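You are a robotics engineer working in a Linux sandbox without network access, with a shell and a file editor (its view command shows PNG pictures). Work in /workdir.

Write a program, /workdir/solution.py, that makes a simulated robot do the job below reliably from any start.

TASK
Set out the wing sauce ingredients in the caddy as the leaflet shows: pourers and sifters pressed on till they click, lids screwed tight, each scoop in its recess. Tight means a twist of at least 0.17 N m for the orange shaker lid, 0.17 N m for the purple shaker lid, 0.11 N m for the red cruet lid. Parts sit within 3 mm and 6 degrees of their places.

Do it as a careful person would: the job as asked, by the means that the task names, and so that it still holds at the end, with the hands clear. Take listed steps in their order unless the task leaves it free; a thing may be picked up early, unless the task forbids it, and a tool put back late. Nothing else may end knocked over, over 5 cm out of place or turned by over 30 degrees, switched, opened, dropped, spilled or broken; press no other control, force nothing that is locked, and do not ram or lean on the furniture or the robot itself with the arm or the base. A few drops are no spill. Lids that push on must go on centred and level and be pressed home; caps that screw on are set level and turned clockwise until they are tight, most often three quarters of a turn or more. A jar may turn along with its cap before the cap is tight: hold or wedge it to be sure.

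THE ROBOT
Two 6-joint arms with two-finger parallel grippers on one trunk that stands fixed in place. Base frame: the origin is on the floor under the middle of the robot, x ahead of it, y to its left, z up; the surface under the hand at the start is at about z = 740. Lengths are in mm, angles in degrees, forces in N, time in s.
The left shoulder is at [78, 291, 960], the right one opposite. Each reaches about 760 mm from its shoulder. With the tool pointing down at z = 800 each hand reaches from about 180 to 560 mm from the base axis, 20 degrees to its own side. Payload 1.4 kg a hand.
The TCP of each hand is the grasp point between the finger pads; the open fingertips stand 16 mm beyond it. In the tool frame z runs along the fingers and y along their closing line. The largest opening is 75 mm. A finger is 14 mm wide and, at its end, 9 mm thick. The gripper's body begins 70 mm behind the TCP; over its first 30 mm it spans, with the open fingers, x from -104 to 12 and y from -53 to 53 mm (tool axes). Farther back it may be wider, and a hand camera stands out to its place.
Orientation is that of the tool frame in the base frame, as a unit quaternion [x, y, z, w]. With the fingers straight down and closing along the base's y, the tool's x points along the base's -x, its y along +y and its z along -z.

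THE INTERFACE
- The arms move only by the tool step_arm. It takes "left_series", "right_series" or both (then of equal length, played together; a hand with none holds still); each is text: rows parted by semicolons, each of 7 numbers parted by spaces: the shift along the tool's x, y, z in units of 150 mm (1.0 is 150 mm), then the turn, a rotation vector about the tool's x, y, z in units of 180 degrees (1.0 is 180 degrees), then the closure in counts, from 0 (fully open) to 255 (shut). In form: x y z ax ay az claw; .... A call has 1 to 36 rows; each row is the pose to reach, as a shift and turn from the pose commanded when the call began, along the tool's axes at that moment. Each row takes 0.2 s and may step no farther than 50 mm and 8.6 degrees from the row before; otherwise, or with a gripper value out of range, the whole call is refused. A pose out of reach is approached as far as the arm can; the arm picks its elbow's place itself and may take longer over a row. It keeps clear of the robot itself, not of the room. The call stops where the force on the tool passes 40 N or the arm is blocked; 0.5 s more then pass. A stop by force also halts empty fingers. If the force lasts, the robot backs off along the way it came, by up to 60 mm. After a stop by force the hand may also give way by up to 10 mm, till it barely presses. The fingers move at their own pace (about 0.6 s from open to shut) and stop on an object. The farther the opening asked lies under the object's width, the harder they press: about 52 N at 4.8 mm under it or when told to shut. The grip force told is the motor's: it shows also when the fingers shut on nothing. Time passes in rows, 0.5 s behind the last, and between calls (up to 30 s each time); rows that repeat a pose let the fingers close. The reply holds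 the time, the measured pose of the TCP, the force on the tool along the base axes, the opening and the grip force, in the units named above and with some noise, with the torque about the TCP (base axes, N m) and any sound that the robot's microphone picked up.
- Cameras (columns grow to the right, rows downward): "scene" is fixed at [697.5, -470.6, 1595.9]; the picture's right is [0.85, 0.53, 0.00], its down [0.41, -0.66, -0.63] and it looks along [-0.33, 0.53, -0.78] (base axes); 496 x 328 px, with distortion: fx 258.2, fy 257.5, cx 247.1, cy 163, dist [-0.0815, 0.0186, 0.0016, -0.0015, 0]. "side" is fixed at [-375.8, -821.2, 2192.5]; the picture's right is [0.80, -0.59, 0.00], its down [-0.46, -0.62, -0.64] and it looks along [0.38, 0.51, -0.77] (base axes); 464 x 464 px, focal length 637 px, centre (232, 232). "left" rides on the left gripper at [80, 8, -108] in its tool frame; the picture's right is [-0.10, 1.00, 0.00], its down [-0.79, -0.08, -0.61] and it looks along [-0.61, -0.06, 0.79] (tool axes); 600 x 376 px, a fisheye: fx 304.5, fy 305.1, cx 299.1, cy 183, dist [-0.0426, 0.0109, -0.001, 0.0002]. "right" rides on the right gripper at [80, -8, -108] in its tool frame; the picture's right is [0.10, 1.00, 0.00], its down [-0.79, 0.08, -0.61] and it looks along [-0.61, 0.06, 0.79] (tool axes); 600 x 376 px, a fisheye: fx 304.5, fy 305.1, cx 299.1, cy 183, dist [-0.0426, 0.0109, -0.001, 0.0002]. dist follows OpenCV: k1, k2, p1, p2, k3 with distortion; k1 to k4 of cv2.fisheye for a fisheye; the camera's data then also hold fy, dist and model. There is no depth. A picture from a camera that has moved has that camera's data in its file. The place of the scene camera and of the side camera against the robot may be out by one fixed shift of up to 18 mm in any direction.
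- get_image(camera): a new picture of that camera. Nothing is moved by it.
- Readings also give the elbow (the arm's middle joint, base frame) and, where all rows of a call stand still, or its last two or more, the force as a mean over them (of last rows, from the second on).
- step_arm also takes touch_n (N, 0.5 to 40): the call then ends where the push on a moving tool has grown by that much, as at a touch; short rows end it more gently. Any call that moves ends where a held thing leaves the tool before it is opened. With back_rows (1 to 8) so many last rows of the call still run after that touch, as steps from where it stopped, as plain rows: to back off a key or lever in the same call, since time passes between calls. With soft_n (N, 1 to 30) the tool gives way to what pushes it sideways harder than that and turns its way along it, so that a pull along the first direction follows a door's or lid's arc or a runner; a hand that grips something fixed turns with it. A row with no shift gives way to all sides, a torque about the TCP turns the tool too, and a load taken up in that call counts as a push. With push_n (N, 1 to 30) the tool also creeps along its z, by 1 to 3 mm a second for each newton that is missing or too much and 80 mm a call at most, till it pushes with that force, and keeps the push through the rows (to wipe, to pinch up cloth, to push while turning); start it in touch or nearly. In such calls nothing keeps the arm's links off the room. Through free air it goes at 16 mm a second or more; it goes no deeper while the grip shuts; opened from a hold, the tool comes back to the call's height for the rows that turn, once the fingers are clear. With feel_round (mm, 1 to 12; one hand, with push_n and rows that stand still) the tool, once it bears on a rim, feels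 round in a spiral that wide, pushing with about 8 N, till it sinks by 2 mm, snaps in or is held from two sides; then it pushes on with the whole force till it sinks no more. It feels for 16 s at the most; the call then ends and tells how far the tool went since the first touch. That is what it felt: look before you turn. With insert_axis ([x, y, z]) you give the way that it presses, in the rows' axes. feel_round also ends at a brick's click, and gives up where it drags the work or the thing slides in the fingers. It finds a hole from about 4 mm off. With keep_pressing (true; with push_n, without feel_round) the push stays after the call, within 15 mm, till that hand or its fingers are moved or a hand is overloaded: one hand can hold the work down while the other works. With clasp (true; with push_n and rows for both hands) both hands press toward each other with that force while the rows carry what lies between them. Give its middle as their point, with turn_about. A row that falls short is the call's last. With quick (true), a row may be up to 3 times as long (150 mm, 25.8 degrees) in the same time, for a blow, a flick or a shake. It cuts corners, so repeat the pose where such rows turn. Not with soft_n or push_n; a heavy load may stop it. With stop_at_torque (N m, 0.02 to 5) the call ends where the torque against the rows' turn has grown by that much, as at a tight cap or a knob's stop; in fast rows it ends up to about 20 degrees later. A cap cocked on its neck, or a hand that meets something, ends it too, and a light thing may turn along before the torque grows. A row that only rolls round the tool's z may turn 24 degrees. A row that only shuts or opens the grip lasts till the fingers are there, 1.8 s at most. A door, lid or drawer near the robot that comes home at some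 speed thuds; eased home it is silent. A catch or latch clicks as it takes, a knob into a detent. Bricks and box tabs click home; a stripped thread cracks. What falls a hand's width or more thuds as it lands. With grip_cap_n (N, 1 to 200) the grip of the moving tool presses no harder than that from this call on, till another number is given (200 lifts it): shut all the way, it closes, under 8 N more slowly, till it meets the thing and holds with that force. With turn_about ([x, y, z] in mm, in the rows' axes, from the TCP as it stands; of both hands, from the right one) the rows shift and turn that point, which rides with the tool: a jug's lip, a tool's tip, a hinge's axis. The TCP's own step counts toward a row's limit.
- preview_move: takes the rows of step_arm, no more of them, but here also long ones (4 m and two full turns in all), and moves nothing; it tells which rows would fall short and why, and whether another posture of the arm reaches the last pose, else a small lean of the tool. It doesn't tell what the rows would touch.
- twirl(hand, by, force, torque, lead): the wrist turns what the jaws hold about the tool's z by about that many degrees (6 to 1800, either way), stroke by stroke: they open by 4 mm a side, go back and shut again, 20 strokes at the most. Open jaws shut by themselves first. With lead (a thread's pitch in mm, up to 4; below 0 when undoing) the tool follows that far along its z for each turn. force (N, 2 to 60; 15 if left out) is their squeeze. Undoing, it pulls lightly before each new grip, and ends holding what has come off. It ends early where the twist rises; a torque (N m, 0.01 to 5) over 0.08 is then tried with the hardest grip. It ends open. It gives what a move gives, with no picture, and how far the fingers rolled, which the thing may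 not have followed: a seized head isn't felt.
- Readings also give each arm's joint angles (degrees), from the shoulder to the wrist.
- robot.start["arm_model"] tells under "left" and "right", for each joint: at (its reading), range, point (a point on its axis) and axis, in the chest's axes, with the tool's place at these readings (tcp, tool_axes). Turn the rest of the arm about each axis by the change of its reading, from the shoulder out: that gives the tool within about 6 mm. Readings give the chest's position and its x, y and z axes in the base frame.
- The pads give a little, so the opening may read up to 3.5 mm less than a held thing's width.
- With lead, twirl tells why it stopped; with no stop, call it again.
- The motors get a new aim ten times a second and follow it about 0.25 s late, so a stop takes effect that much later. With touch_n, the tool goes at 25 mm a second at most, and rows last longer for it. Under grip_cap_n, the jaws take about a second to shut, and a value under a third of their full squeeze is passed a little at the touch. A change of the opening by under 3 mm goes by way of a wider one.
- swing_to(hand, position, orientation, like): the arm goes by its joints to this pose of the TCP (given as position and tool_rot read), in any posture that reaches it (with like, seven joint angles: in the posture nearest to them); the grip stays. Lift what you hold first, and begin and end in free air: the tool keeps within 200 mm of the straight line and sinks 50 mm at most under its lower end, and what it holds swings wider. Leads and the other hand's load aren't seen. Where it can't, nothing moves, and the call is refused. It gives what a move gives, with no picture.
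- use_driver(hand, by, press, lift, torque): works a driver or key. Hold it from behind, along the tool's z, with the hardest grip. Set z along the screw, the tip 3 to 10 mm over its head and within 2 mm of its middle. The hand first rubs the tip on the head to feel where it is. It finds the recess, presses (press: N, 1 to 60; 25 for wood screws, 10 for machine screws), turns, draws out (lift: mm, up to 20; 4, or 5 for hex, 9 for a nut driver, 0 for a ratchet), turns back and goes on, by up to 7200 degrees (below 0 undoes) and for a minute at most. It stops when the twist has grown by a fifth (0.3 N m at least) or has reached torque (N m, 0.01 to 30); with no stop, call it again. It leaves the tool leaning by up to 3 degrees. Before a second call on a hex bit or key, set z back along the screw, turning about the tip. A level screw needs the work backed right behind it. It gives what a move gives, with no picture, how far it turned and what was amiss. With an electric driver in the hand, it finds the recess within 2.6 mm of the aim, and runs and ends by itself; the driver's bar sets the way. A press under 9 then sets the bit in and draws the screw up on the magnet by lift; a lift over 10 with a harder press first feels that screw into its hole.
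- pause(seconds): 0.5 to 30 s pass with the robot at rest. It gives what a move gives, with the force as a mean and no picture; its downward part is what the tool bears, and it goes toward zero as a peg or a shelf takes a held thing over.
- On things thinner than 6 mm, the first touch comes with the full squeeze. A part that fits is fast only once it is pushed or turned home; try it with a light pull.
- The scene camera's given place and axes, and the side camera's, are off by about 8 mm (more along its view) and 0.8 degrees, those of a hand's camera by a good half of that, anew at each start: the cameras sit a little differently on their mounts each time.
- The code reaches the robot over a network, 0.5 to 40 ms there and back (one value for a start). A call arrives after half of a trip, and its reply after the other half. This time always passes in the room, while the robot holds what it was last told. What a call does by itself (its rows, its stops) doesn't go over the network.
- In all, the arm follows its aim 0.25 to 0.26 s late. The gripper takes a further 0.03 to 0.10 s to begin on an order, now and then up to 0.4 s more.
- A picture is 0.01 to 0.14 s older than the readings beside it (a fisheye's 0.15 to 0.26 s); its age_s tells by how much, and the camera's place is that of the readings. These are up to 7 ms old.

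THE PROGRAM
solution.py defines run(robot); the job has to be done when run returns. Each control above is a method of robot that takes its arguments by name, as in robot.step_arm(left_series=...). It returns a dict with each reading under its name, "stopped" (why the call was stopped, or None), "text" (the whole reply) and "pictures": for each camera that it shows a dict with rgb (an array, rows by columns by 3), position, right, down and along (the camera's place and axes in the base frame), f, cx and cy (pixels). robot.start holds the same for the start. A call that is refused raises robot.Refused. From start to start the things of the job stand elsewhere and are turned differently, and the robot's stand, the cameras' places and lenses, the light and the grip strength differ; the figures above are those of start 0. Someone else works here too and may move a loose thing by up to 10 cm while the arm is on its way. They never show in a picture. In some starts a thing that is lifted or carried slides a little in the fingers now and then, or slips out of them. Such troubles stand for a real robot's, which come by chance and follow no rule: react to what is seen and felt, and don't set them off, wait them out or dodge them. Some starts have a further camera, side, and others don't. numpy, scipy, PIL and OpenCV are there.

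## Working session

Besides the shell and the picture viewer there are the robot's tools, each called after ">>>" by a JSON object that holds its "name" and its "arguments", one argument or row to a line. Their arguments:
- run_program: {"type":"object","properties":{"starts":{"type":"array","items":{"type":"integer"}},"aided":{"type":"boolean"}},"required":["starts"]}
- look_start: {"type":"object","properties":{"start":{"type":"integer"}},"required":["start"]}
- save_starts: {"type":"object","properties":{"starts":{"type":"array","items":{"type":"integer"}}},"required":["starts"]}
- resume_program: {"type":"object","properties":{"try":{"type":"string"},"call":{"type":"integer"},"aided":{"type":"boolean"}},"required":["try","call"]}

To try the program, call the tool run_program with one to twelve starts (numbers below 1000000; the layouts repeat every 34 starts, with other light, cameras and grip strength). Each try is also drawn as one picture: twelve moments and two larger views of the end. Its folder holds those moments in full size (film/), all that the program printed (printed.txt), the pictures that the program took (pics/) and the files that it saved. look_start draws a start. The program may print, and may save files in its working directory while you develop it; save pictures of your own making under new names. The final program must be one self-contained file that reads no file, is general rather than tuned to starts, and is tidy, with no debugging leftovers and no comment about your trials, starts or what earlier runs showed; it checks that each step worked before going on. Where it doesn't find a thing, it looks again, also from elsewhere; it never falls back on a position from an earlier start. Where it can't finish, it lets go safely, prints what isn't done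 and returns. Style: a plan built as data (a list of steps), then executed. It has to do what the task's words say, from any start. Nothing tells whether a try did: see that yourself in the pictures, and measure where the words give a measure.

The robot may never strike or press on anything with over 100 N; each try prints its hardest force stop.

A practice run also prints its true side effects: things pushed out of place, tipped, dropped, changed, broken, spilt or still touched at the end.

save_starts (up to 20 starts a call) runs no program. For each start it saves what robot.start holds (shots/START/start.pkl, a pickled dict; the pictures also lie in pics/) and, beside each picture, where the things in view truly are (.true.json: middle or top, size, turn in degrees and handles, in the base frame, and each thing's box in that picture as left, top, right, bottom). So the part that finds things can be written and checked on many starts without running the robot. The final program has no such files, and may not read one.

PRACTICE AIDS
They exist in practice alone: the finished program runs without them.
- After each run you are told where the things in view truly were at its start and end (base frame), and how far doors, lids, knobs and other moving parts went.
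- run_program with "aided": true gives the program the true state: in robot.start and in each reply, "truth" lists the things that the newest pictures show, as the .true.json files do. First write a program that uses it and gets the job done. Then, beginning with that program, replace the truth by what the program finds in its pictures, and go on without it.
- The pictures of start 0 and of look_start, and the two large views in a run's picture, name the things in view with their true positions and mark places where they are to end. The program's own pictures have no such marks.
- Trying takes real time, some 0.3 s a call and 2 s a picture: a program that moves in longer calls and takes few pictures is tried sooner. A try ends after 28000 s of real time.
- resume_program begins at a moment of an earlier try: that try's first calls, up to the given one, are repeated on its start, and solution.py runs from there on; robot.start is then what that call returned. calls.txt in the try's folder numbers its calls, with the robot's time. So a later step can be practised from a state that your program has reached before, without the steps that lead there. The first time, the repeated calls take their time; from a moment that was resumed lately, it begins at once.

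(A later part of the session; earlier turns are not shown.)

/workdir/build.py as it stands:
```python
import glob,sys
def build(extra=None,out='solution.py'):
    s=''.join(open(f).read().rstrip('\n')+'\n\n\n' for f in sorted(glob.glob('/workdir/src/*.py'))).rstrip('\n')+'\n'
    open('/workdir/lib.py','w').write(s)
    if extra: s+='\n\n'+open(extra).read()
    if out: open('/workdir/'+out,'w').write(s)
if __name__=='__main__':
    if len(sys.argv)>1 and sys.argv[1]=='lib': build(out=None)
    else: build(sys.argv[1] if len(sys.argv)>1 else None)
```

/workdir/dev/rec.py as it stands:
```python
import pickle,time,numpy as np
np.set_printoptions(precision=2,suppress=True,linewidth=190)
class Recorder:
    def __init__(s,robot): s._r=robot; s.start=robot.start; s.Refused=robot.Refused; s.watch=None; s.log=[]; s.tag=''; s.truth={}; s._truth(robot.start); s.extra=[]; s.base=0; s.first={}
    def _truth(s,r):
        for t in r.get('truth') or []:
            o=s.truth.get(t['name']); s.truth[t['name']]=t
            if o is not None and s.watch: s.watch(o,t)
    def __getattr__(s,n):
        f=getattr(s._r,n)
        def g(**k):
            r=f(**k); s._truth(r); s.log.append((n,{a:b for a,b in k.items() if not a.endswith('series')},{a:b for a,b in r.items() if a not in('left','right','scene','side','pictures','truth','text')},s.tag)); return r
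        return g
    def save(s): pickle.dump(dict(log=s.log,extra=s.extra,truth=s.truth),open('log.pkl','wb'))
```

```bash
cd /workdir && cat src/06_room.py
```

```text
# ---------------------------------------------------------------------------- the room

TABLE_LOW, TABLE_HIGH = np.array([150.0, -540.0]), np.array([810.0, 780.0])
TALLEST = 135.0
LEVELS = TABLE_Z + np.array([3.0, DECK_Z, RIM_Z])


def table_points(pitch):
    xs, ys = (np.arange(low, high, pitch) for low, high in zip(TABLE_LOW + pitch / 2, TABLE_HIGH))
    return np.stack(np.meshgrid(xs, ys, TABLE_Z), -1).reshape(-1, 3)


class Room:
    """Where things are. What stands in the caddy is kept in the caddy's frame and moves with it.

    fast names the things that are pressed or screwed on. missed lists the (name, place) pairs where a thing
    was expected in vain, barred the (hand, tool pose) pairs that have led to a setback in the step at hand.
    """

    def __init__(self, calibration):
        self.calibration = calibration
        self.loose, self.seated, self.fast = {}, {}, set()
        self.trays, self.leaflet, self.vacated, self.missed, self.barred = [], None, [], [], []

    @property
    def caddy(self):
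        return self.calibration.caddy

    def frames(self, skip=()):
        known = {**self.loose, **{name: self.caddy @ frame for name, frame in self.seated.items()}}
        return {name: frame for name, frame in known.items() if name not in skip}

    def forget(self, name):
        self.loose.pop(name, None)
        self.seated.pop(name, None)

    def lose(self, name, place):
        if name not in self.fast:
            self.forget(name)
            self.missed.append((name, place))

    def missed_at(self, name):
        return np.reshape([place for other, place in self.missed if other == name], (-1, 3))

    def has_fallen(self, name):
        return name in self.loose and is_fallen(self.loose[name])

    def stack(self, frame):
        """The seated things on one upright with this frame."""
        return [name for name, seat in self.seated.items() if norm((self.caddy @ seat - frame)[:2, 3]) < 15]

    def imagine(self, seats):
        """The room as it will be with these things (name: frame in the caddy) seated too."""
        later = copy(self)
        later.loose = {name: frame for name, frame in self.loose.items() if name not in seats}
        later.seated = {**seats, **self.seated}
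        return later

    def floors(self):
        return ([(pose(), Block(3000, 3000, 0, 0, TABLE_Z)), (self.caddy, CADDY_BLOCKS[0])]
                + [(tray, TRAY_FLOOR) for tray in self.trays])

    def level(self, places):
        """The height of the surface under each place."""
        under = np.concatenate([places[..., :2], np.full(places.shape[:-1] + (1,), TABLE_Z)], -1)
        return np.max([np.where(block.distance(apply(inverse(frame), under)) < 0.01, frame[2, 3] + block.high, 0)
                       for frame, block in self.floors() + [(self.caddy, CADDY_BLOCKS[1])]], 0)

    def in_well(self, places):
        local = apply(inverse(self.caddy), places)
        return np.any([replace(well, low=5, high=RIM_Z + 6).distance(local) < 0 for well in WELLS], 0)

    def may_lean(self, kind, frame):
        """A thing is aslant if it clearly shows so; a scoop or bottle may be where it reaches over a rim or a hole."""
        if is_fallen(frame) or kind.family in SMALL:
            return lean_of(frame) > 8
        balls, holes = block_balls(kind.solids, frame), [(self.caddy, block) for block in RECESSES + WELLS]
        return np.ptp(self.level(balls[:, :3])) > 0 or least_gap(balls, self.rims() + holes) < 1

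    def stand(self, kind, frame):
        """A measured pose, set on the surface under it, unless the thing lies or is caught on a rim or in a well."""
        if is_fallen(frame):
            return frame @ pose(rz(-wrap(np.degrees(np.arctan2(frame[2, 0], frame[2, 1])), 45)))
        leans = self.may_lean(kind, frame)
        if kind.family != "scoop":
            if (kind.family == "bottle" and self.in_well(frame[:3, 3])) or (leans and lean_of(frame) > 4):
                return frame
            leans = False
        yaw, pitch = np.degrees(np.arctan2([frame[1, 0], frame[2, 1]], [frame[0, 0], frame[2, 2]]))
        return pose(rz(yaw) @ rx(pitch * leans), [*frame[:2, 3], self.level(apply(frame, 0.3 * kind.top * UP))])

    def put(self, name, frame):
        self.forget(name)
        self.loose[name] = self.stand(KINDS[name], frame)

    def card(self):
        """The leaflet; while it is not found, all the room that it may take."""
        foot, width = (shift(560, 0, TABLE_Z), 3000) if self.leaflet is None else (self.leaflet, CARD_WIDTH + 8)
        return foot @ pose(ry(CARD_LEAN)), Block(200, width, 0, -100, CARD_HEIGHT + 5, x=98)

    def things(self, skip=()):
        return [(frame, block) for name, frame in self.frames(skip).items() for block in KINDS[name].solids]

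    def rims(self):
        return [(tray, TRAY_RIM) for tray in self.trays]

    def walls(self, skip=()):
        """All that stands up from the floors."""
        return self.rims() + [self.card(), (self.caddy, CADDY_BLOCKS[1])] + self.things(skip)

    def obstacles(self, skip=()):
        return self.floors() + self.walls(skip)

    def overhead(self):
        """Obstacles for an arm that can't be sure where things stand."""
        return self.walls() + [(pose(), Block(3000, 3000, 0, 0, TABLE_Z + TALLEST))]

    def may_hold(self, kind, places):
        """Whether a loose thing may be at these places: on a surface that high, and in no other thing."""
        taken = [(frame, replace(block, low=-50)) for frame, block in self.things() if not is_fallen(frame)]
        taken += [(self.caddy, block) for block in RECESSES + WELLS if kind.family in SMALL]
        taken += [] if self.leaflet is None else [self.card()]
        return np.all([(np.abs(self.level(places) - places[..., 2]) < 6) | self.in_well(places)]
                      + [block.distance(apply(inverse(frame), places)) > 2 for frame, block in taken], 0)

    def may_rest(self, kind, frames, slack):
        """How likely a thing is to rest at each frame, from 0 to 1: borne at both ends or by a well, in no other."""
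        body, inner = kind.solids[0], apply(frames, kind.top * np.outer([0.2, 0.9], UP))
        axis, level = apply(frames, np.outer(np.linspace(0, body.high, 6), UP)), unit(frames[:, 2, :3] * [1, 1, 0])
        under = axis - 0.53 * body.width * rotate(frames[:, :3, :3], level)[:, None]
        gaps = (under[..., 2] - self.level(under)).reshape(-1, 2, 3).min(2)
        unrest = np.where(self.in_well(axis[:, 0] - 8 * UP), 10, (gaps ** 2).sum(1))
        walls = self.things() + ([] if self.leaflet is None else [self.card()])
        free = np.all([block.distance(apply(inverse(at), inner)).min(1) > 2 for at, block in walls], 0)
        return free / (1 + unrest / slack ** 2)

    def is_taken(self, kind, frame):
        """Whether a thing at this frame would be where another one is known to be."""
        points = np.vstack([apply(frame, 5 * UP), block_balls(kind.solids, frame)[:, :3]])
        inside = np.any([block.distance(apply(inverse(at), points)) < 4 for at, block in self.things()], 0)
        return inside.any() and (inside[0] or inside.mean() > 0.3)

    def cover(self, shot, skip=(), more=()):
        """Tells which points (camera's frame) lie behind something."""
        blocks = self.things(skip) + list(more) + [(pose(), PLATE)]

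        def hidden(points):
            points, covered = apply(shot.camera, points), np.zeros(len(points), bool)
            for frame, block in blocks:
                back = inverse(frame)
                covered |= block.crosses(apply(back, shot.camera[:3, 3]), apply(back, points), 1.0)
            return covered
        return hidden


# ---------------------------------------------------------------------------- finding things

FOUND, LIKELY, SURE = 0.42, 0.54, 0.64
TUMBLE_STEPS = np.array([14, 14, 6, 20, 16, 40])
# Of each round: the tries for each pose, the size of their steps, the blur, and how many poses are kept.
TUMBLE_ROUNDS = ((1, 0, 2.5, 900), (25, 0.6, 2.5, 300), (40, 0.4, 1.5, 100), (60, 0.25, 1.5, 50), (80, 0.15, 0.7, 25),
                 (100, 0.08, 0.7, 12))


def bamboo_colour(shots, caddy):
    """The deck's colour in one camera's pictures, where it has no glare."""
    deck = apply(caddy, [[x, y, DECK_Z] for x in range(-70, 150, 15) for y in (-70, -55, -40)])
    colours = np.vstack([sample(shot.rgb, shot.pixels(deck))[shot.quality(deck) > 0] for shot in shots])
    order = np.argsort(colours[:, 2] / colours[:, 0])
    return colours[order[len(order) // 10:len(order) // 2]].mean(0)


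def likeness(colour, colours, bamboo):
    """How like a thing's colour these are, from 0 to 1; glare may pale it."""
    best, ratios = 0, np.maximum((colours + 8) / (bamboo + 8), 0.01)
    for glare in (0.0, 0.15, 0.4):
        miss = np.log(ratios / (np.exp(colour) + glare * np.array([1, 1.3, 2])))
        light = miss.mean(-1)
        hue = norm(miss - light[..., None])
        best = np.maximum(best, (1 - 0.6 * glare) / (1 + hue ** 2 / 0.12 + light ** 2 / 0.7))
    return best


def distinct(hints, apart, count):
    """The best supported among (score, frame) hints from several pictures."""
    chosen, scores = [], np.array([score for score, _ in hints])
    places = np.reshape([frame[:2, 3] for _, frame in hints], (-1, 2))
    backing = [np.sort(scores[norm(places - place) < apart])[-4:].sum() for place in places]
    for index in np.argsort(-scores - 0.3 * np.array(backing)):
        if (norm(places[chosen] - places[index]) > apart).all() and len(chosen) < count:
            chosen.append(index)
    return [hints[index][1] for index in chosen]


def examine(model, points, frame, sigma, shots, judge=lambda shot, frame: 1.0):
    """How well the pictures that show a place best bear out a model there, and the pose they give it."""
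    views = sorted(((shot.quality(apply(frame, points)).mean(), k) for k, shot in enumerate(shots)), reverse=True)
    results = []
    for quality, index in views[:4]:
        shot = shots[index]
        if len(results) == 2 and max(results[0][0], results[1][0]) < 0.3:
            break
        if quality > max(0.15, 0.4 * views[0][0]):
            fit = locate(shot, model, inverse(shot.camera) @ frame, sigma)
            found = shot.camera @ fit.frame
            results.append((fit.support * min(1, 2 * fit.seen) * judge(shot, found), quality, found))
    if not results:
        return 0.0, frame
    merits, qualities, frames = (np.array(column) for column in zip(*results))
    weights = qualities * (merits + 0.01) ** 3
    return (0.6 * merits.max() + 0.4 * merits @ qualities / (qualities.sum() + 0.1),
            frame @ from_twist(weights @ twist(inverse(frame) @ frames) / weights.sum()))


def find_furniture(room, shots):
    """Finds the two trays and the leaflet."""
    grid = Grid(TABLE_LOW - 60, TABLE_HIGH + 60, 4.0)
    cells = np.dstack([grid.xy, np.full(grid.shape, TABLE_Z)])
    off_caddy = CADDY_BLOCKS[0].distance(apply(inverse(room.caddy), cells)) > 20
    beyond = off_caddy & (cells[..., 0] > room.caddy[0, 3] + 100)

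    def finds(model, height, yaws, area, leeway):
        edges, found, sigma = model(1000 * UP), [], np.array([7, leeway, 3, 0.4, 0.4, 2])
        hints = [hint for shot in shots
                 for hint in sweep(shot, edges[edges.places[:, 2] == height], grid, TABLE_Z, yaws, 1.2, 3, area)]
        results = [examine(model, edges.places[edges.places[:, 2] < 100], frame, sigma, shots)
                   for frame in distinct(hints, 30, 8)]
        for merit, frame in sorted(results, key=lambda result: -result[0]):
            if merit > 0.55 and all(norm(frame[:2, 3] - other[:2, 3]) > 200 for other in found):
                found.append(on_table(frame))
        return found
    room.trays = finds(tray_edges, TRAY_RIM.high, np.arange(0, 180, 4), off_caddy, 7)[:2]
    room.leaflet = next(iter(finds(leaflet_edges, 0, np.arange(-20, 21, 2), beyond, 25)), room.leaflet)


def hints_of(kind, shot, room, level, count):
    """Places at one level in one picture with the thing's colour and its rims."""
    points, body = table_points(30), kind.body
    points[:, 2] = level
    shown = points[(shot.quality(points) > 0.3) & room.may_hold(kind, points), :2]
    if not len(shown):
        return []
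    grid = Grid(shown.min(0) - 40, shown.max(0) + 40, 1.6)
    colours = cv2.GaussianBlur(grid.view(shot, level + body.high)[0], (0, 0), body.width / 14)[::2, ::2]
    cells = np.dstack([grid.xy[::2, ::2], np.full(colours.shape[:2], level)])
    quality = shot.quality(cells.reshape(-1, 3) + [0, 0, kind.top / 2]).reshape(cells.shape[:2])
    favour = likeness(kind.colour, colours, shot.bamboo) * room.may_hold(kind, cells) * np.minimum(quality / 0.4, 1)
    yaws = np.arange(0, 90, 15) if kind.period == 90 else [0]
    return sweep(shot, kind.rims(len(yaws) == 1), grid, level, yaws, 0.6, count, cv2.resize(favour, grid.shape[::-1]))


def merit_at(kind, frame, shots):
    """How well the pictures bear out a thing at about this frame, in edges and colour; and the pose they give it."""
    points = np.vstack([block.outline(6)[0] for block, _, _, _ in kind.drawn])
    patch = disc(0.65 * kind.body.width, 0, kind.body.high).outline(16)[0]

    def judge(shot, found):
        colour = np.median(sample(shot.rgb, shot.pixels(apply(found, patch))), 0)
        return np.sqrt(likeness(kind.colour, colour, shot.bamboo))
    sigma = np.array([5, 5, 3, 3.0 if kind.family == "scoop" else 0.4, 0.4, 4 if kind.period else 0.01])
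    return examine(kind.edges, points, frame, sigma, shots, judge)


def weigh_up(kind, hint, shots, room):
    """The merit of a hint, and the pose that the pictures give the thing there."""
    frame = room.stand(kind, hint)
    frames = [frame]
    if kind.period:
        extent = 110 * kind.period / 360 + 20
        grid = Grid(frame[:2, 3] - extent, frame[:2, 3] + extent, 1.6)
        near = np.exp(-norm(grid.xy - frame[:2, 3]) ** 2 / 200)
        best = sorted(shots, key=lambda shot: -shot.quality(apply(frame, kind.body.outline(6)[0])).mean())[:3]
        turns = [hint for shot in best for hint in
                 sweep(shot, kind.rims(False), grid, frame[2, 3], np.arange(0, kind.period, 5), 1.0, 1, near)]
        frames = [frame] if kind.period == 90 or not turns else []
        for _, turned in sorted(turns, key=lambda hint: -hint[0]):
            if len(frames) < 2 and all(abs(wrap(yaw_of(turned) - yaw_of(other), kind.period)) > 10 for other in frames):
                frames.append(turned)
    return max((merit_at(kind, frame, shots) for frame in frames), key=lambda found: found[0])


def leads_on(kind, shots, room, levels, thorough=True):
    """Yields (merit, frame) where the pictures seem to show a thing and no other one is known to be."""
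    hints = [hint for shot in shots for level in levels
             for hint in hints_of(kind, shot, room, level, 5 if thorough else 3)]
    for hint in distinct(hints, 14, 2 * len(shots) + 8 if thorough else 6):
        merit, frame = weigh_up(kind, hint, shots, room)
        frame = room.stand(kind, frame)
        if merit > FOUND and not room.is_taken(kind, frame):
            yield merit, frame
            if merit > SURE - 0.08 * (kind.family == "bottle") and kind.family != "scoop":
                return


def find_things(room, names, shots, thorough):
    """Enters these things where the pictures show them, no two at one place; gives those that remain in doubt."""
    leads, places = [], []
    for name in names:
        room.forget(name)
    for row, name in enumerate(names):
        for merit, frame in leads_on(KINDS[name], shots, room, LEVELS[:1], thorough=thorough):
            column = next((k for k, place in enumerate(places) if norm(place - frame[:3, 3]) < 22), len(places))
            places[column:column + 1] = [frame[:3, 3]]
            leads.append((merit, row, column, frame))
    merits, frames = np.zeros((len(names), len(places))), {}
    for merit, row, column, frame in sorted(leads, key=lambda lead: lead[0]):
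        merits[row, column], frames[row, column] = merit, frame
    chosen = list(zip(*linear_sum_assignment(np.maximum(merits - FOUND / 2, 0), maximize=True)))
    for row, column in set(chosen) & set(frames):
        room.put(names[row], frames[row, column])
    sure = [names[row] for row, column in chosen if merits[row, column] > LIKELY]
    return [name for name in names if name not in sure]


def side_colours(kind, shot, frames):
    """How like the thing's are the colours that it would show from the side: below its label and at its neck."""
    body, neck = kind.body, GLASS if kind.family == "bottle" else kind.colour
    points = np.vstack([disc(body.width / 2, 0, body.low + part * (body.high - body.low)).outline(4)[0]
                        for part in (0.1, 0.27)] + [kind.top * part * UP for part in (0.87, 0.94)])
    colours = sample(shot.rgb, shot.pixels(apply(frames, points)))
    return (likeness(kind.colour, colours[..., :8, :], shot.bamboo).mean(-1) ** 0.5
            * likeness(neck, colours[..., 8:, :], shot.bamboo).mean(-1) ** 0.25)


def rough_merits(kind, frames, shots, blur):
    """How well the pictures bear out a thing at each of many frames, by its outline and its colours."""
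    merits, qualities = np.zeros((2, len(shots), len(frames)))
    for shot, merit, quality in zip(shots, merits, qualities):
        quality[:] = shot.quality(frames[:, :3, 3])
        views = inverse(shot.camera) @ frames[quality > 0]
        outlines = [block.silhouette(inverse(views)[:, :3, 3]) for block, _, sides, _ in kind.drawn if sides]
        places, outward = (np.concatenate(column, 1) for column in zip(*outlines))
        uv = shot.project(apply(views, places))
        normal = unit(shot.project(apply(views, places + outward)) - uv)
        strength = edge_strength(shot, blur, uv, normal, np.zeros((uv.shape[1], 3)))
        shown = np.where(sample(shot.clear, uv, cv2.INTER_NEAREST), strength / (strength + EDGE_STRENGTH / 4), 0.4)
        merit[quality > 0] = shown.mean(1) * side_colours(kind, shot, frames[quality > 0])
    return (qualities * merits ** 2).sum(0) / ((qualities * np.maximum(merits, 0.2)).sum(0) + 0.1)


def tumbles(kind, shots, room, rng):
    """Poses drawn by chance, each a middle, a heading, a lean and a roll: lying in sight, or leaning in a well."""
    places = table_points(8 + kind.top / 30)
    places = np.repeat(places[np.max([shot.quality(places) for shot in shots], 0) > 0.3], 12, 0)
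    places[:, 2] = room.level(places) + kind.solids[0].width / 2
    lying = np.c_[places, rng.uniform([0, 90, 0], [360, 90, 90], places.shape)]
    feet = apply(room.caddy, np.repeat([[well.x, well.y, RIM_Z] for well in WELLS], 600, 0))
    feet, turns = rng.uniform(feet - (8, 8, 22), feet + 8), rng.uniform([0, 8, 0], [360, 60, 90], feet.shape)
    leaning = np.c_[feet + rotate(rz(turns[:, 0]) @ rx(turns[:, 1]), 0.4 * kind.top * UP), turns]
    return lying if kind.family in SMALL else np.vstack([lying, leaning])


def tumbled_hints(kind, shots, room):
    """Hints of a thing that lies or leans: the best of many poses, kept unlike each other and bettered step by step."""
    rng = np.random.default_rng(0)
    states = tumbles(kind, shots, room, rng)
    for count, spread, blur, keep in TUMBLE_ROUNDS:
        tries = states[:, None] + spread * TUMBLE_STEPS * rng.standard_normal((len(states), count, 6))
        tries[:, 0] = states
        tries = tries.reshape(-1, 6)
        frames = pose(rz(tries[:, 3]) @ rx(tries[:, 4]) @ rz(tries[:, 5]), tries[:, :3]) @ shift(0, 0, -0.4 * kind.top)
        merits = np.concatenate([room.may_rest(kind, part, 24 * blur) * rough_merits(kind, part, shots, blur)
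                                 for part in np.array_split(frames, 1 + len(frames) // 4000)])
        best = merits.reshape(-1, count).argmax(1) + count * np.arange(len(states))
        best = best[np.argsort(-merits[best])]
        cells = np.round(np.c_[tries[best, :2] / 20, 3 * frames[best, :2, 2]])
        best = best[np.sort(np.unique(cells, axis=0, return_index=True)[1])[:keep]]
        states = tries[best]
    return list(zip(merits[best], frames[best]))


def tumbled_leads(kind, shots, room):
    """Yields (merit, frame) where the pictures seem to show a thing that lies or leans."""
    sigma = np.array([3, 3, 3, 3, 3, 8 if kind.period else 0.01])

    def fitted(frame):
        for part in (1, 0.5):
            merit, frame = examine(kind.edges, kind.hull, frame, part * sigma, shots, partial(side_colours, kind))
        return merit, room.stand(kind, frame)
    for _, hint in tumbled_hints(kind, shots, room):
        turns = pose(rz([0, 30, 60])) if kind.period else [pose(), kind.flip]
        merit, frame = max((fitted(hint @ turned) for turned in turns), key=lambda found: found[0])
        if merit > FOUND and 78 * (kind.family in SMALL) <= lean_of(frame) < 135 and not room.is_taken(kind, frame):
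            yield merit, frame


def fresh_leads(room, name, shots):
    """Leads on a lost thing, standing or not; each earlier miss at a place counts against it."""
    kind = KINDS[name]
    leads = list(leads_on(kind, shots, room, LEVELS))
    if kind.righting and max([merit for merit, _ in leads] + [0]) < SURE:
        leads += tumbled_leads(kind, shots, room)
    return [(merit - 0.08 * (norm((room.missed_at(name) - frame[:3, 3])[:, :2]) < 15).sum(), frame)
            for merit, frame in leads]


def find_on_seat(room, name, seat, shots):
    """Enters a thing that was lost by its seat (caddy's frame), if the pictures show it there; tells whether."""
    misses = norm((room.missed_at(name) - apply(room.caddy, seat[:3, 3]))[:, :2]) < 30
    if misses[-1:].any() and misses.sum() < 3:
        merit, frame = merit_at(KINDS[name], room.caddy @ seat, shots)
        if merit > FOUND:
            room.seated[name] = inverse(room.caddy) @ frame
    return name in room.seated
```

```bash
cd /workdir && awk 'length>120 {print FILENAME": "FNR}' src/*.py; python3 build.py; python3 tools/unused.py; wc solution.py; python3 -m pyflakes solution.py 2>&1 | head; grep -n "open(\|pickle\|truth\|json" solution.py; cat src/00_geometry.py src/04_arm.py
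```

```text
never loaded: ['run']
leaflet_edges ['eye']
undefined: []
  2737  16606 134773 solution.py
python3.13: No module named pyflakes
1260:    def is_open(self, *pair):
1268:            corners.append(next(node for node in way[::-1] if self.is_open(corners[-1], node)))
1275:            blocked = next((pair for pair in zip(way, way[1:]) if not self.is_open(*pair)), None)
"""Sets out the wing sauce caddy as its leaflet shows.

Both arms are first calibrated against the caddy with their hand cameras. Every thing is then
found in the pictures by fitting a model of its edges, and the steps of PLAN are carried out,
each one checked and tried again where it did not work. Lengths are in mm, angles in degrees.
"""
from contextlib import suppress
from copy import copy
from dataclasses import dataclass, replace
from functools import lru_cache, partial

import cv2
import numpy as np
from numpy.lib.stride_tricks import sliding_window_view
from scipy.fft import fft2, ifft2, next_fast_len
from scipy.optimize import linear_sum_assignment
from scipy.sparse.csgraph import dijkstra
from scipy.spatial.transform import Rotation

# ---------------------------------------------------------------------------- geometry

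TABLE_Z = 740.0
PLATE_X, PLATE_Z = 163.5, 861.0
UP = np.array([0.0, 0.0, 1.0])


def axis_turn(axis, angle):
    """Rotation about x (0), y (1) or z (2); takes arrays of angles too."""
    a = np.radians(angle)
    i, j = (axis + 1) % 3, (axis + 2) % 3
    rot = np.zeros(np.shape(a) + (3, 3))
    rot[..., axis, axis] = 1
    rot[..., i, i] = rot[..., j, j] = np.cos(a)
    rot[..., j, i] = np.sin(a)
    rot[..., i, j] = -np.sin(a)
    return rot


def rx(angle):
    return axis_turn(0, angle)


def ry(angle):
    return axis_turn(1, angle)


def rz(angle):
    return axis_turn(2, angle)


def turn(vector):
    vector = np.asarray(vector, float)
    flat = Rotation.from_rotvec(np.radians(vector.reshape(-1, 3))).as_matrix()
    return flat.reshape(vector.shape[:-1] + (3, 3))


def turn_vector(rot):
    flat = Rotation.from_matrix(rot.reshape(-1, 3, 3)).as_rotvec(degrees=True)
    return flat.reshape(rot.shape[:-2] + (3,))


def pose(rot=np.eye(3), place=(0.0, 0.0, 0.0)):
    place = np.asarray(place, float)
    out = np.zeros(np.broadcast_shapes(rot.shape[:-2], place.shape[:-1]) + (4, 4))
    out[..., :3, :3], out[..., :3, 3], out[..., 3, 3] = rot, place, 1
    return out


def shift(x, y, z):
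    return pose(place=(x, y, z))


def raised(frame, height):
    return shift(0, 0, height) @ frame


def lifted(frame, height):
    """Raised; close to the robot's plate, which overhangs the table, on a slant away from it."""
    slant = np.clip((PLATE_X + 52 - frame[..., 0, 3]) / 100, 0, 0.35)
    return pose(place=height * (UP + slant[..., None] * [1, 0, 0])) @ frame


def rotate(rot, vector):
    return (rot @ np.asarray(vector, float)[..., None])[..., 0]


def inverse(frame):
    back = np.swapaxes(frame[..., :3, :3], -1, -2)
    return pose(back, -rotate(back, frame[..., :3, 3]))


def apply(frame, points):
    """Points (n x 3, or one) seen through a frame, or through each of many frames."""
    points = np.asarray(points, float)
    if points.ndim == 1:
        return frame[..., :3, :3] @ points + frame[..., :3, 3]
    return points @ np.swapaxes(frame[..., :3, :3], -1, -2) + frame[..., None, :3, 3]


def twist(frame):
    return np.concatenate([frame[..., :3, 3], turn_vector(frame[..., :3, :3])], -1)


def from_twist(six):
    six = np.asarray(six, float)
    return pose(turn(six[..., 3:]), six[..., :3])


def norm(vector):
    return np.linalg.norm(vector, axis=-1)


def unit(vector):
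    return vector / (norm(vector)[..., None] + 1e-12)


def wrap(angle, period=360.0):
    return (angle + period / 2) % period - period / 2


def yaw_of(frame):
    return np.degrees(np.arctan2(frame[..., 1, 0] - frame[..., 0, 1], frame[..., 0, 0] + frame[..., 1, 1]))


def lean_of(frame):
    return np.degrees(np.arccos(np.clip(frame[..., 2, 2], -1, 1)))


def on_table(frame):
    return pose(rz(yaw_of(frame)), [*frame[:2, 3], TABLE_Z])


def is_fallen(frame):
    return bool(lean_of(frame) > 45)


def between(start, end, count):
    """Poses on the straight way from start (left out) to end."""
    part = np.arange(1, count + 1)[:, None] / count
    swing = turn_vector(start[:3, :3].T @ end[:3, :3])
    return pose(start[:3, :3] @ turn(part * swing), start[:3, 3] + part * (end[:3, 3] - start[:3, 3]))


# ---------------------------------------------------------------------------- kinematics

SIDE = {"left": 1.0, "right": -1.0}
DOWN = np.diag([-1.0, 1.0, -1.0])
JOINT_LOW = np.array([-148.0, -88.0, 2.0, -88.0, 2.0, -118.0])
JOINT_HIGH = np.array([173.0, 118.0, 175.0, 88.0, 178.0, 118.0])
UPPER_ARM, FOREARM, WRIST, HAND = (0, 0, 264.0), (245.0, 0, 60.0), (0, 0, -74.0), (-44.0, 0, -166.3)


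def shoulder(hand):
    return np.array([60.0, 300.0 * SIDE[hand], 960.0])


def forward(hand, q):
    """Tool pose at these joint angles, and the places of shoulder, elbow and both wrist joints."""
    q, side = np.asarray(q, float), SIDE[hand]
    rot = rz(-side * q[..., 0])
    chain = [shoulder(hand) + rot @ [20.0, 0, 0]]
    for angle, link in ((q[..., 1], UPPER_ARM), (q[..., 2] - 90, FOREARM), (q[..., 3] - 90, WRIST)):
        rot = rot @ ry(angle)
        chain.append(chain[-1] + rot @ link)
    rot = rot @ rx(side * (q[..., 4] - 90)) @ rz(side * q[..., 5])
    return pose(rot @ DOWN, chain[-1] + rot @ HAND), np.stack(chain, -2)


def joints_for(hand, tool):
    """Joint angles of a tool pose with the elbow up; where it is too far, the arm is straight."""
    side = SIDE[hand]
    wrist = apply(tool, HAND) - shoulder(hand)
    pan = np.degrees(np.arctan2(wrist[..., 1], wrist[..., 0]))
    rot = rz(-pan) @ tool[..., :3, :3] @ DOWN
    pitch = np.arctan2(rot[..., 0, 2], rot[..., 2, 2])
    out = np.hypot(wrist[..., 0], wrist[..., 1]) - 20 - WRIST[2] * np.sin(pitch)
    up = wrist[..., 2] - WRIST[2] * np.cos(pitch)
    upper, fore = UPPER_ARM[2], np.hypot(FOREARM[0], FOREARM[2])
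    cosine = (out ** 2 + up ** 2 - upper ** 2 - fore ** 2) / (2 * upper * fore)
    bend = np.arccos(np.clip(cosine, -1, 1))
    lift = np.degrees(np.arctan2(out, up) - np.arctan2(fore * np.sin(bend), upper + fore * np.cos(bend)))
    elbow = np.degrees(bend + np.arctan2(FOREARM[2], FOREARM[0]))
    sideways = -np.degrees(np.arcsin(np.clip(rot[..., 1, 2], -1, 1)))
    roll = np.degrees(np.arctan2(rot[..., 1, 0], rot[..., 1, 1]))
    return np.stack([-side * pan, lift, elbow, np.degrees(pitch) + 180 - lift - elbow,
                     90 + side * sideways, side * roll], -1)


def tool_pose(place, heading, tilt):
    """The tool with a level closing line, its fingers leaning by tilt toward the heading."""
    return pose(rz(heading) @ ry(-np.asarray(tilt, float)) @ DOWN, place)


def bearing(hand, place):
    away = np.asarray(place)[..., :2] - shoulder(hand)[:2]
    return np.degrees(np.arctan2(away[..., 1], away[..., 0]))


def nominal_mount(hand):
    """Where a hand's camera is said to be, in the tool's frame."""
    side = SIDE[hand]
    return pose(rz(5.61 * side) @ ry(-37.74) @ rz(90), (79.7, 7.8 * side, -108.3))

# ---------------------------------------------------------------------------- arms

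CALL_ROWS = 36
STIFFNESS = np.radians([80.0, 80.0, 80.0, 10.0, 10.0, 10.0])
FRICTION = np.array([0.13, 0.28, 0.22, 0.16, 0.16, 0.16])
GRIP_POINT = np.array([0.0, 0.0, 9.0])


class Setback(Exception):
    """Something did not go as planned."""


class Impasse(Setback):
    """A setback that another try is unlikely to mend."""


MISHAPS = Setback, ValueError  # The latter comes from a fit or a choice that has nothing to go by.


class Arm:
    """Moves one arm. Poses are true ones: the calibration turns them into readings and back.

    The joints are soft springs, so the commands lead them by what friction, the load and any
    wanted push ask for.
    """

    def __init__(self, robot, hand, calibration):
        self.robot, self.hand, self.calibration = robot, hand, calibration
        self.closure, self.weight, self.heard, self.stop, self.moved = 0, 0.0, "", None, False
        self.play, self.joints = np.zeros(6), None
        self.read(robot.start)
        self.command = self.joints
        self.lens = Shot(robot.start["pictures"][hand], hand)
        cover_gripper(self.lens, nominal_mount(hand))

    def read(self, reply):
        hand = self.hand
        reading = pose(Rotation.from_quat(reply[hand + "_tool_rot"]).as_matrix(), reply[hand + "_position"])
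        self.opening = reply[hand + "_width"]
        self.force = np.array(reply.get(hand + "_mean force", reply[hand + "_contact_force"]), float)
        self.moment = np.array(reply[hand + "_moment"], float)
        self.heard += str(reply.get("heard", ""))
        joints = joints_for(hand, reading)
        self.play, self.joints = self.play if self.joints is None else self.play_at(joints), joints

    def play_at(self, joints):
        """The side of its play on which each gear lies after a straight way to these joints."""
        return np.clip(self.play + (joints - self.joints) / 0.25, -1, 1)

    @property
    def tool(self):
        return self.calibration.tool(self.hand, self.joints, self.play)

    @property
    def push(self):
        """How hard the tool, or what it holds, bears down."""
        return self.force[2] + self.weight

    def joints_at(self, tools):
        joints = self.calibration.readings(self.hand, tools)
        for _ in range(2):
            joints = self.calibration.readings(self.hand, tools, joints, self.play_at(joints))
        if not ((joints > JOINT_LOW + [0, 0, 17, 0, 0, 0]) & (joints < JOINT_HIGH)).all():
            raise Setback("a pose is out of reach")
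        return joints

    def lead(self, joints, push=0.0):
        """The lead that carries the load and bears down by push."""
        tools = forward(self.hand, joints[..., None, :] + np.vstack([np.zeros(6), 1e-3 * np.eye(6)]))[0]
        heights = apply(tools, GRIP_POINT)[..., 2] / 1000
        return (heights[..., 1:] - heights[..., :1]) * (self.weight - push) / np.radians(1e-3) / STIFFNESS

    def send(self, rows):
        """Runs through rows of joint commands; tells whether all of them were run."""
        rows = np.clip(rows, JOINT_LOW, JOINT_HIGH)
        for first in range(0, len(rows), CALL_ROWS):
            part = rows[first:first + CALL_ROWS]
            steps = twist(inverse(forward(self.hand, self.command)[0]) @ forward(self.hand, part)[0])
            series = "; ".join(" ".join(f"{v:.6f}" for v in step / np.repeat([150, 180], 3)) + f" {self.closure}"
                               for step in steps)
            try:
                reply = self.robot.step_arm(**{self.hand + "_series": series})
            except self.robot.Refused as refusal:
                raise Setback(str(refusal)) from refusal
            short = [key for key in reply if key.startswith(self.hand + " hand out")]
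            self.stop = reply["stopped"] or (short[0] if short else None)
            self.read(reply)
            self.command, self.moved = part[-1], True
            if self.stop:
                self.command = self.joints + (0 if "measured" in self.stop else self.lead(self.joints))
                return False
        return True

    def pace(self, rows, speed, start):
        """Rows along a way through the joints: at most speed mm a second, eased at both ends."""
        rows = np.vstack([start, rows])
        tools = forward(self.hand, rows)[0]
        steps = twist(inverse(tools[:-1]) @ tools[1:])
        turning = min(7.0, 1.5 + speed / 25)
        lengths = np.max([norm(steps[:, :3]) / (0.2 * speed), norm(steps[:, 3:]) / turning,
                          np.abs(np.diff(rows, axis=0)).max(1) / 10], 0)
        way = np.r_[0, np.cumsum(lengths + 1e-6)]
        count = int(np.ceil(way[-1] + min(2, way[-1])))
        shares = np.minimum(np.minimum(np.arange(1, count + 1), np.arange(count, 0, -1)), 3)
        marks = way[-1] * np.cumsum(shares) / shares.sum()
        return np.stack([np.interp(marks, way, column) for column in rows.T], -1)

    def drive(self, way, speed, push=0.0, rest=0):
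        """Takes the joints along a way; push is reached during its first rows."""
        way = self.pace(way, speed, self.joints)
        rub, rubs = np.zeros(6), []
        for step in np.diff(np.vstack([self.joints, way]), axis=0):
            rub = np.clip(rub + step / 0.08, -1, 1)
            rubs.append(rub)
        leads, before = self.lead(way, push), self.command - self.joints
        blend = np.minimum(np.arange(1, len(way) + 1) / min(len(way), 3), 1)[:, None]
        rows = np.vstack([self.command, way + before + blend * (leads - before) + FRICTION * rubs])
        tools = forward(self.hand, rows)[0]
        strides = twist(inverse(tools[:-1]) @ tools[1:])
        counts = np.ceil(np.maximum(norm(strides[:, :3]) / 46, norm(strides[:, 3:]) / 8) + 1e-9).astype(int)
        rows = np.vstack([np.linspace(a, b, n + 1)[1:] for a, b, n in zip(rows, rows[1:], counts)] + [rows[-1]] * rest)
        play = self.play
        whole = self.send(rows)
        if whole and len(way) > 8:
            for step in np.diff(way, axis=0):
                play = np.clip(play + step / 0.25, -1, 1)
            self.play = play
        return whole

    def move(self, tools, speed=200.0):
        """Through free air; learns from where the arm came to rest."""
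        way = self.joints_at(tools)
        if not self.drive(way, speed, rest=2):
            raise Setback(self.stop)
        miss = self.joints - way[-1]
        off = forward(self.hand, self.joints)[0][:3, 3] - forward(self.hand, way[-1])[0][:3, 3]
        pressed = (self.force + self.weight * UP) @ unit(off)
        if abs(self.push) > 5 or (norm(off) > 6 and pressed > 4):
            raise Setback("the hand met something")
        self.command = self.command + np.clip(miss - 0.65 * np.clip(miss, -0.4, 0.4), -1.5, 1.5)

    def slide(self, tool, speed=80.0):
        self.move(between(self.tool, tool, 8), speed)

    def bear(self, tool, push, speed=30.0):
        """Toward a pose at which the tool is to bear on something."""
        return self.drive(self.joints_at(between(self.tool, tool, 4)), speed, push, rest=3)

    def settle(self, tool, within=0.8, point=GRIP_POINT, tries=6):
        """Comes to a pose; what counts is how far a point of the tool's frame is off, sideways above all."""
        for _ in range(tries):
            if norm((apply(self.tool, point) - apply(tool, point)) * [1, 1, 0.6]) < within:
                break
            self.slide(tool, 50)

    def stir(self, tool, pivot, radius, swing, push):
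        """Rubs round a pose in a widening spiral, swinging about an upright, so that a part finds its hole."""
        count = np.arange(1, 37)
        growth = (0.25 + 0.75 * count / 32) * (count <= 32)
        circles = rotate(rz(45 * count), [radius, 0, 0]) * growth[:, None]
        turns = rz(swing * growth * np.sin(count * np.pi / 6.4))
        way = self.joints_at(pose(turns, pivot + circles) @ shift(*-pivot) @ tool)
        self.send(way + self.lead(way, push))

    def strength(self):
        """The hardest push that the wrist can give here before the arm counts as blocked."""
        return 11.0 / np.abs(self.lead(self.joints, self.weight + 1.0)[3:5]).max()

    def aim_fingers(self, width):
        """The fingers go to this opening with the next move."""
        self.closure = int(np.clip(round(255 * (1 - width / 75)), 0, 255))

    def grip(self, width):
        self.aim_fingers(width)
        self.send(np.tile(self.command, (4, 1)))

    def grasp(self, width):
        """Shuts the fingers; tells whether they stop on something of this width."""
        self.grip(0)
        return -5 < self.opening - width < 2.5

    def come_to_rest(self):
        for _ in range(4):
            before = self.tool
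            self.read(self.robot.pause(seconds=0.5))
            if norm(twist(inverse(before) @ self.tool)) < 1.0:
                break

    def look(self):
        self.come_to_rest()
        shot = Shot(self.robot.get_image(camera=self.hand)["pictures"][self.hand], self.hand, self.opening)
        shot.joints, shot.play = self.joints, self.play
        shot.camera = self.calibration.camera(self.hand, shot.joints, shot.play)
        cover_gripper(shot, self.calibration.mount[self.hand])
        return shot
```

```bash
cd /workdir && rm -rf dev/old/src_042 && cp -r src dev/old/src_042 && cp solution.py dev/old/solution_042.py && df -h . | tail -1
```

```text
/dev/vda        252G  8.6G   73G  11% /
```

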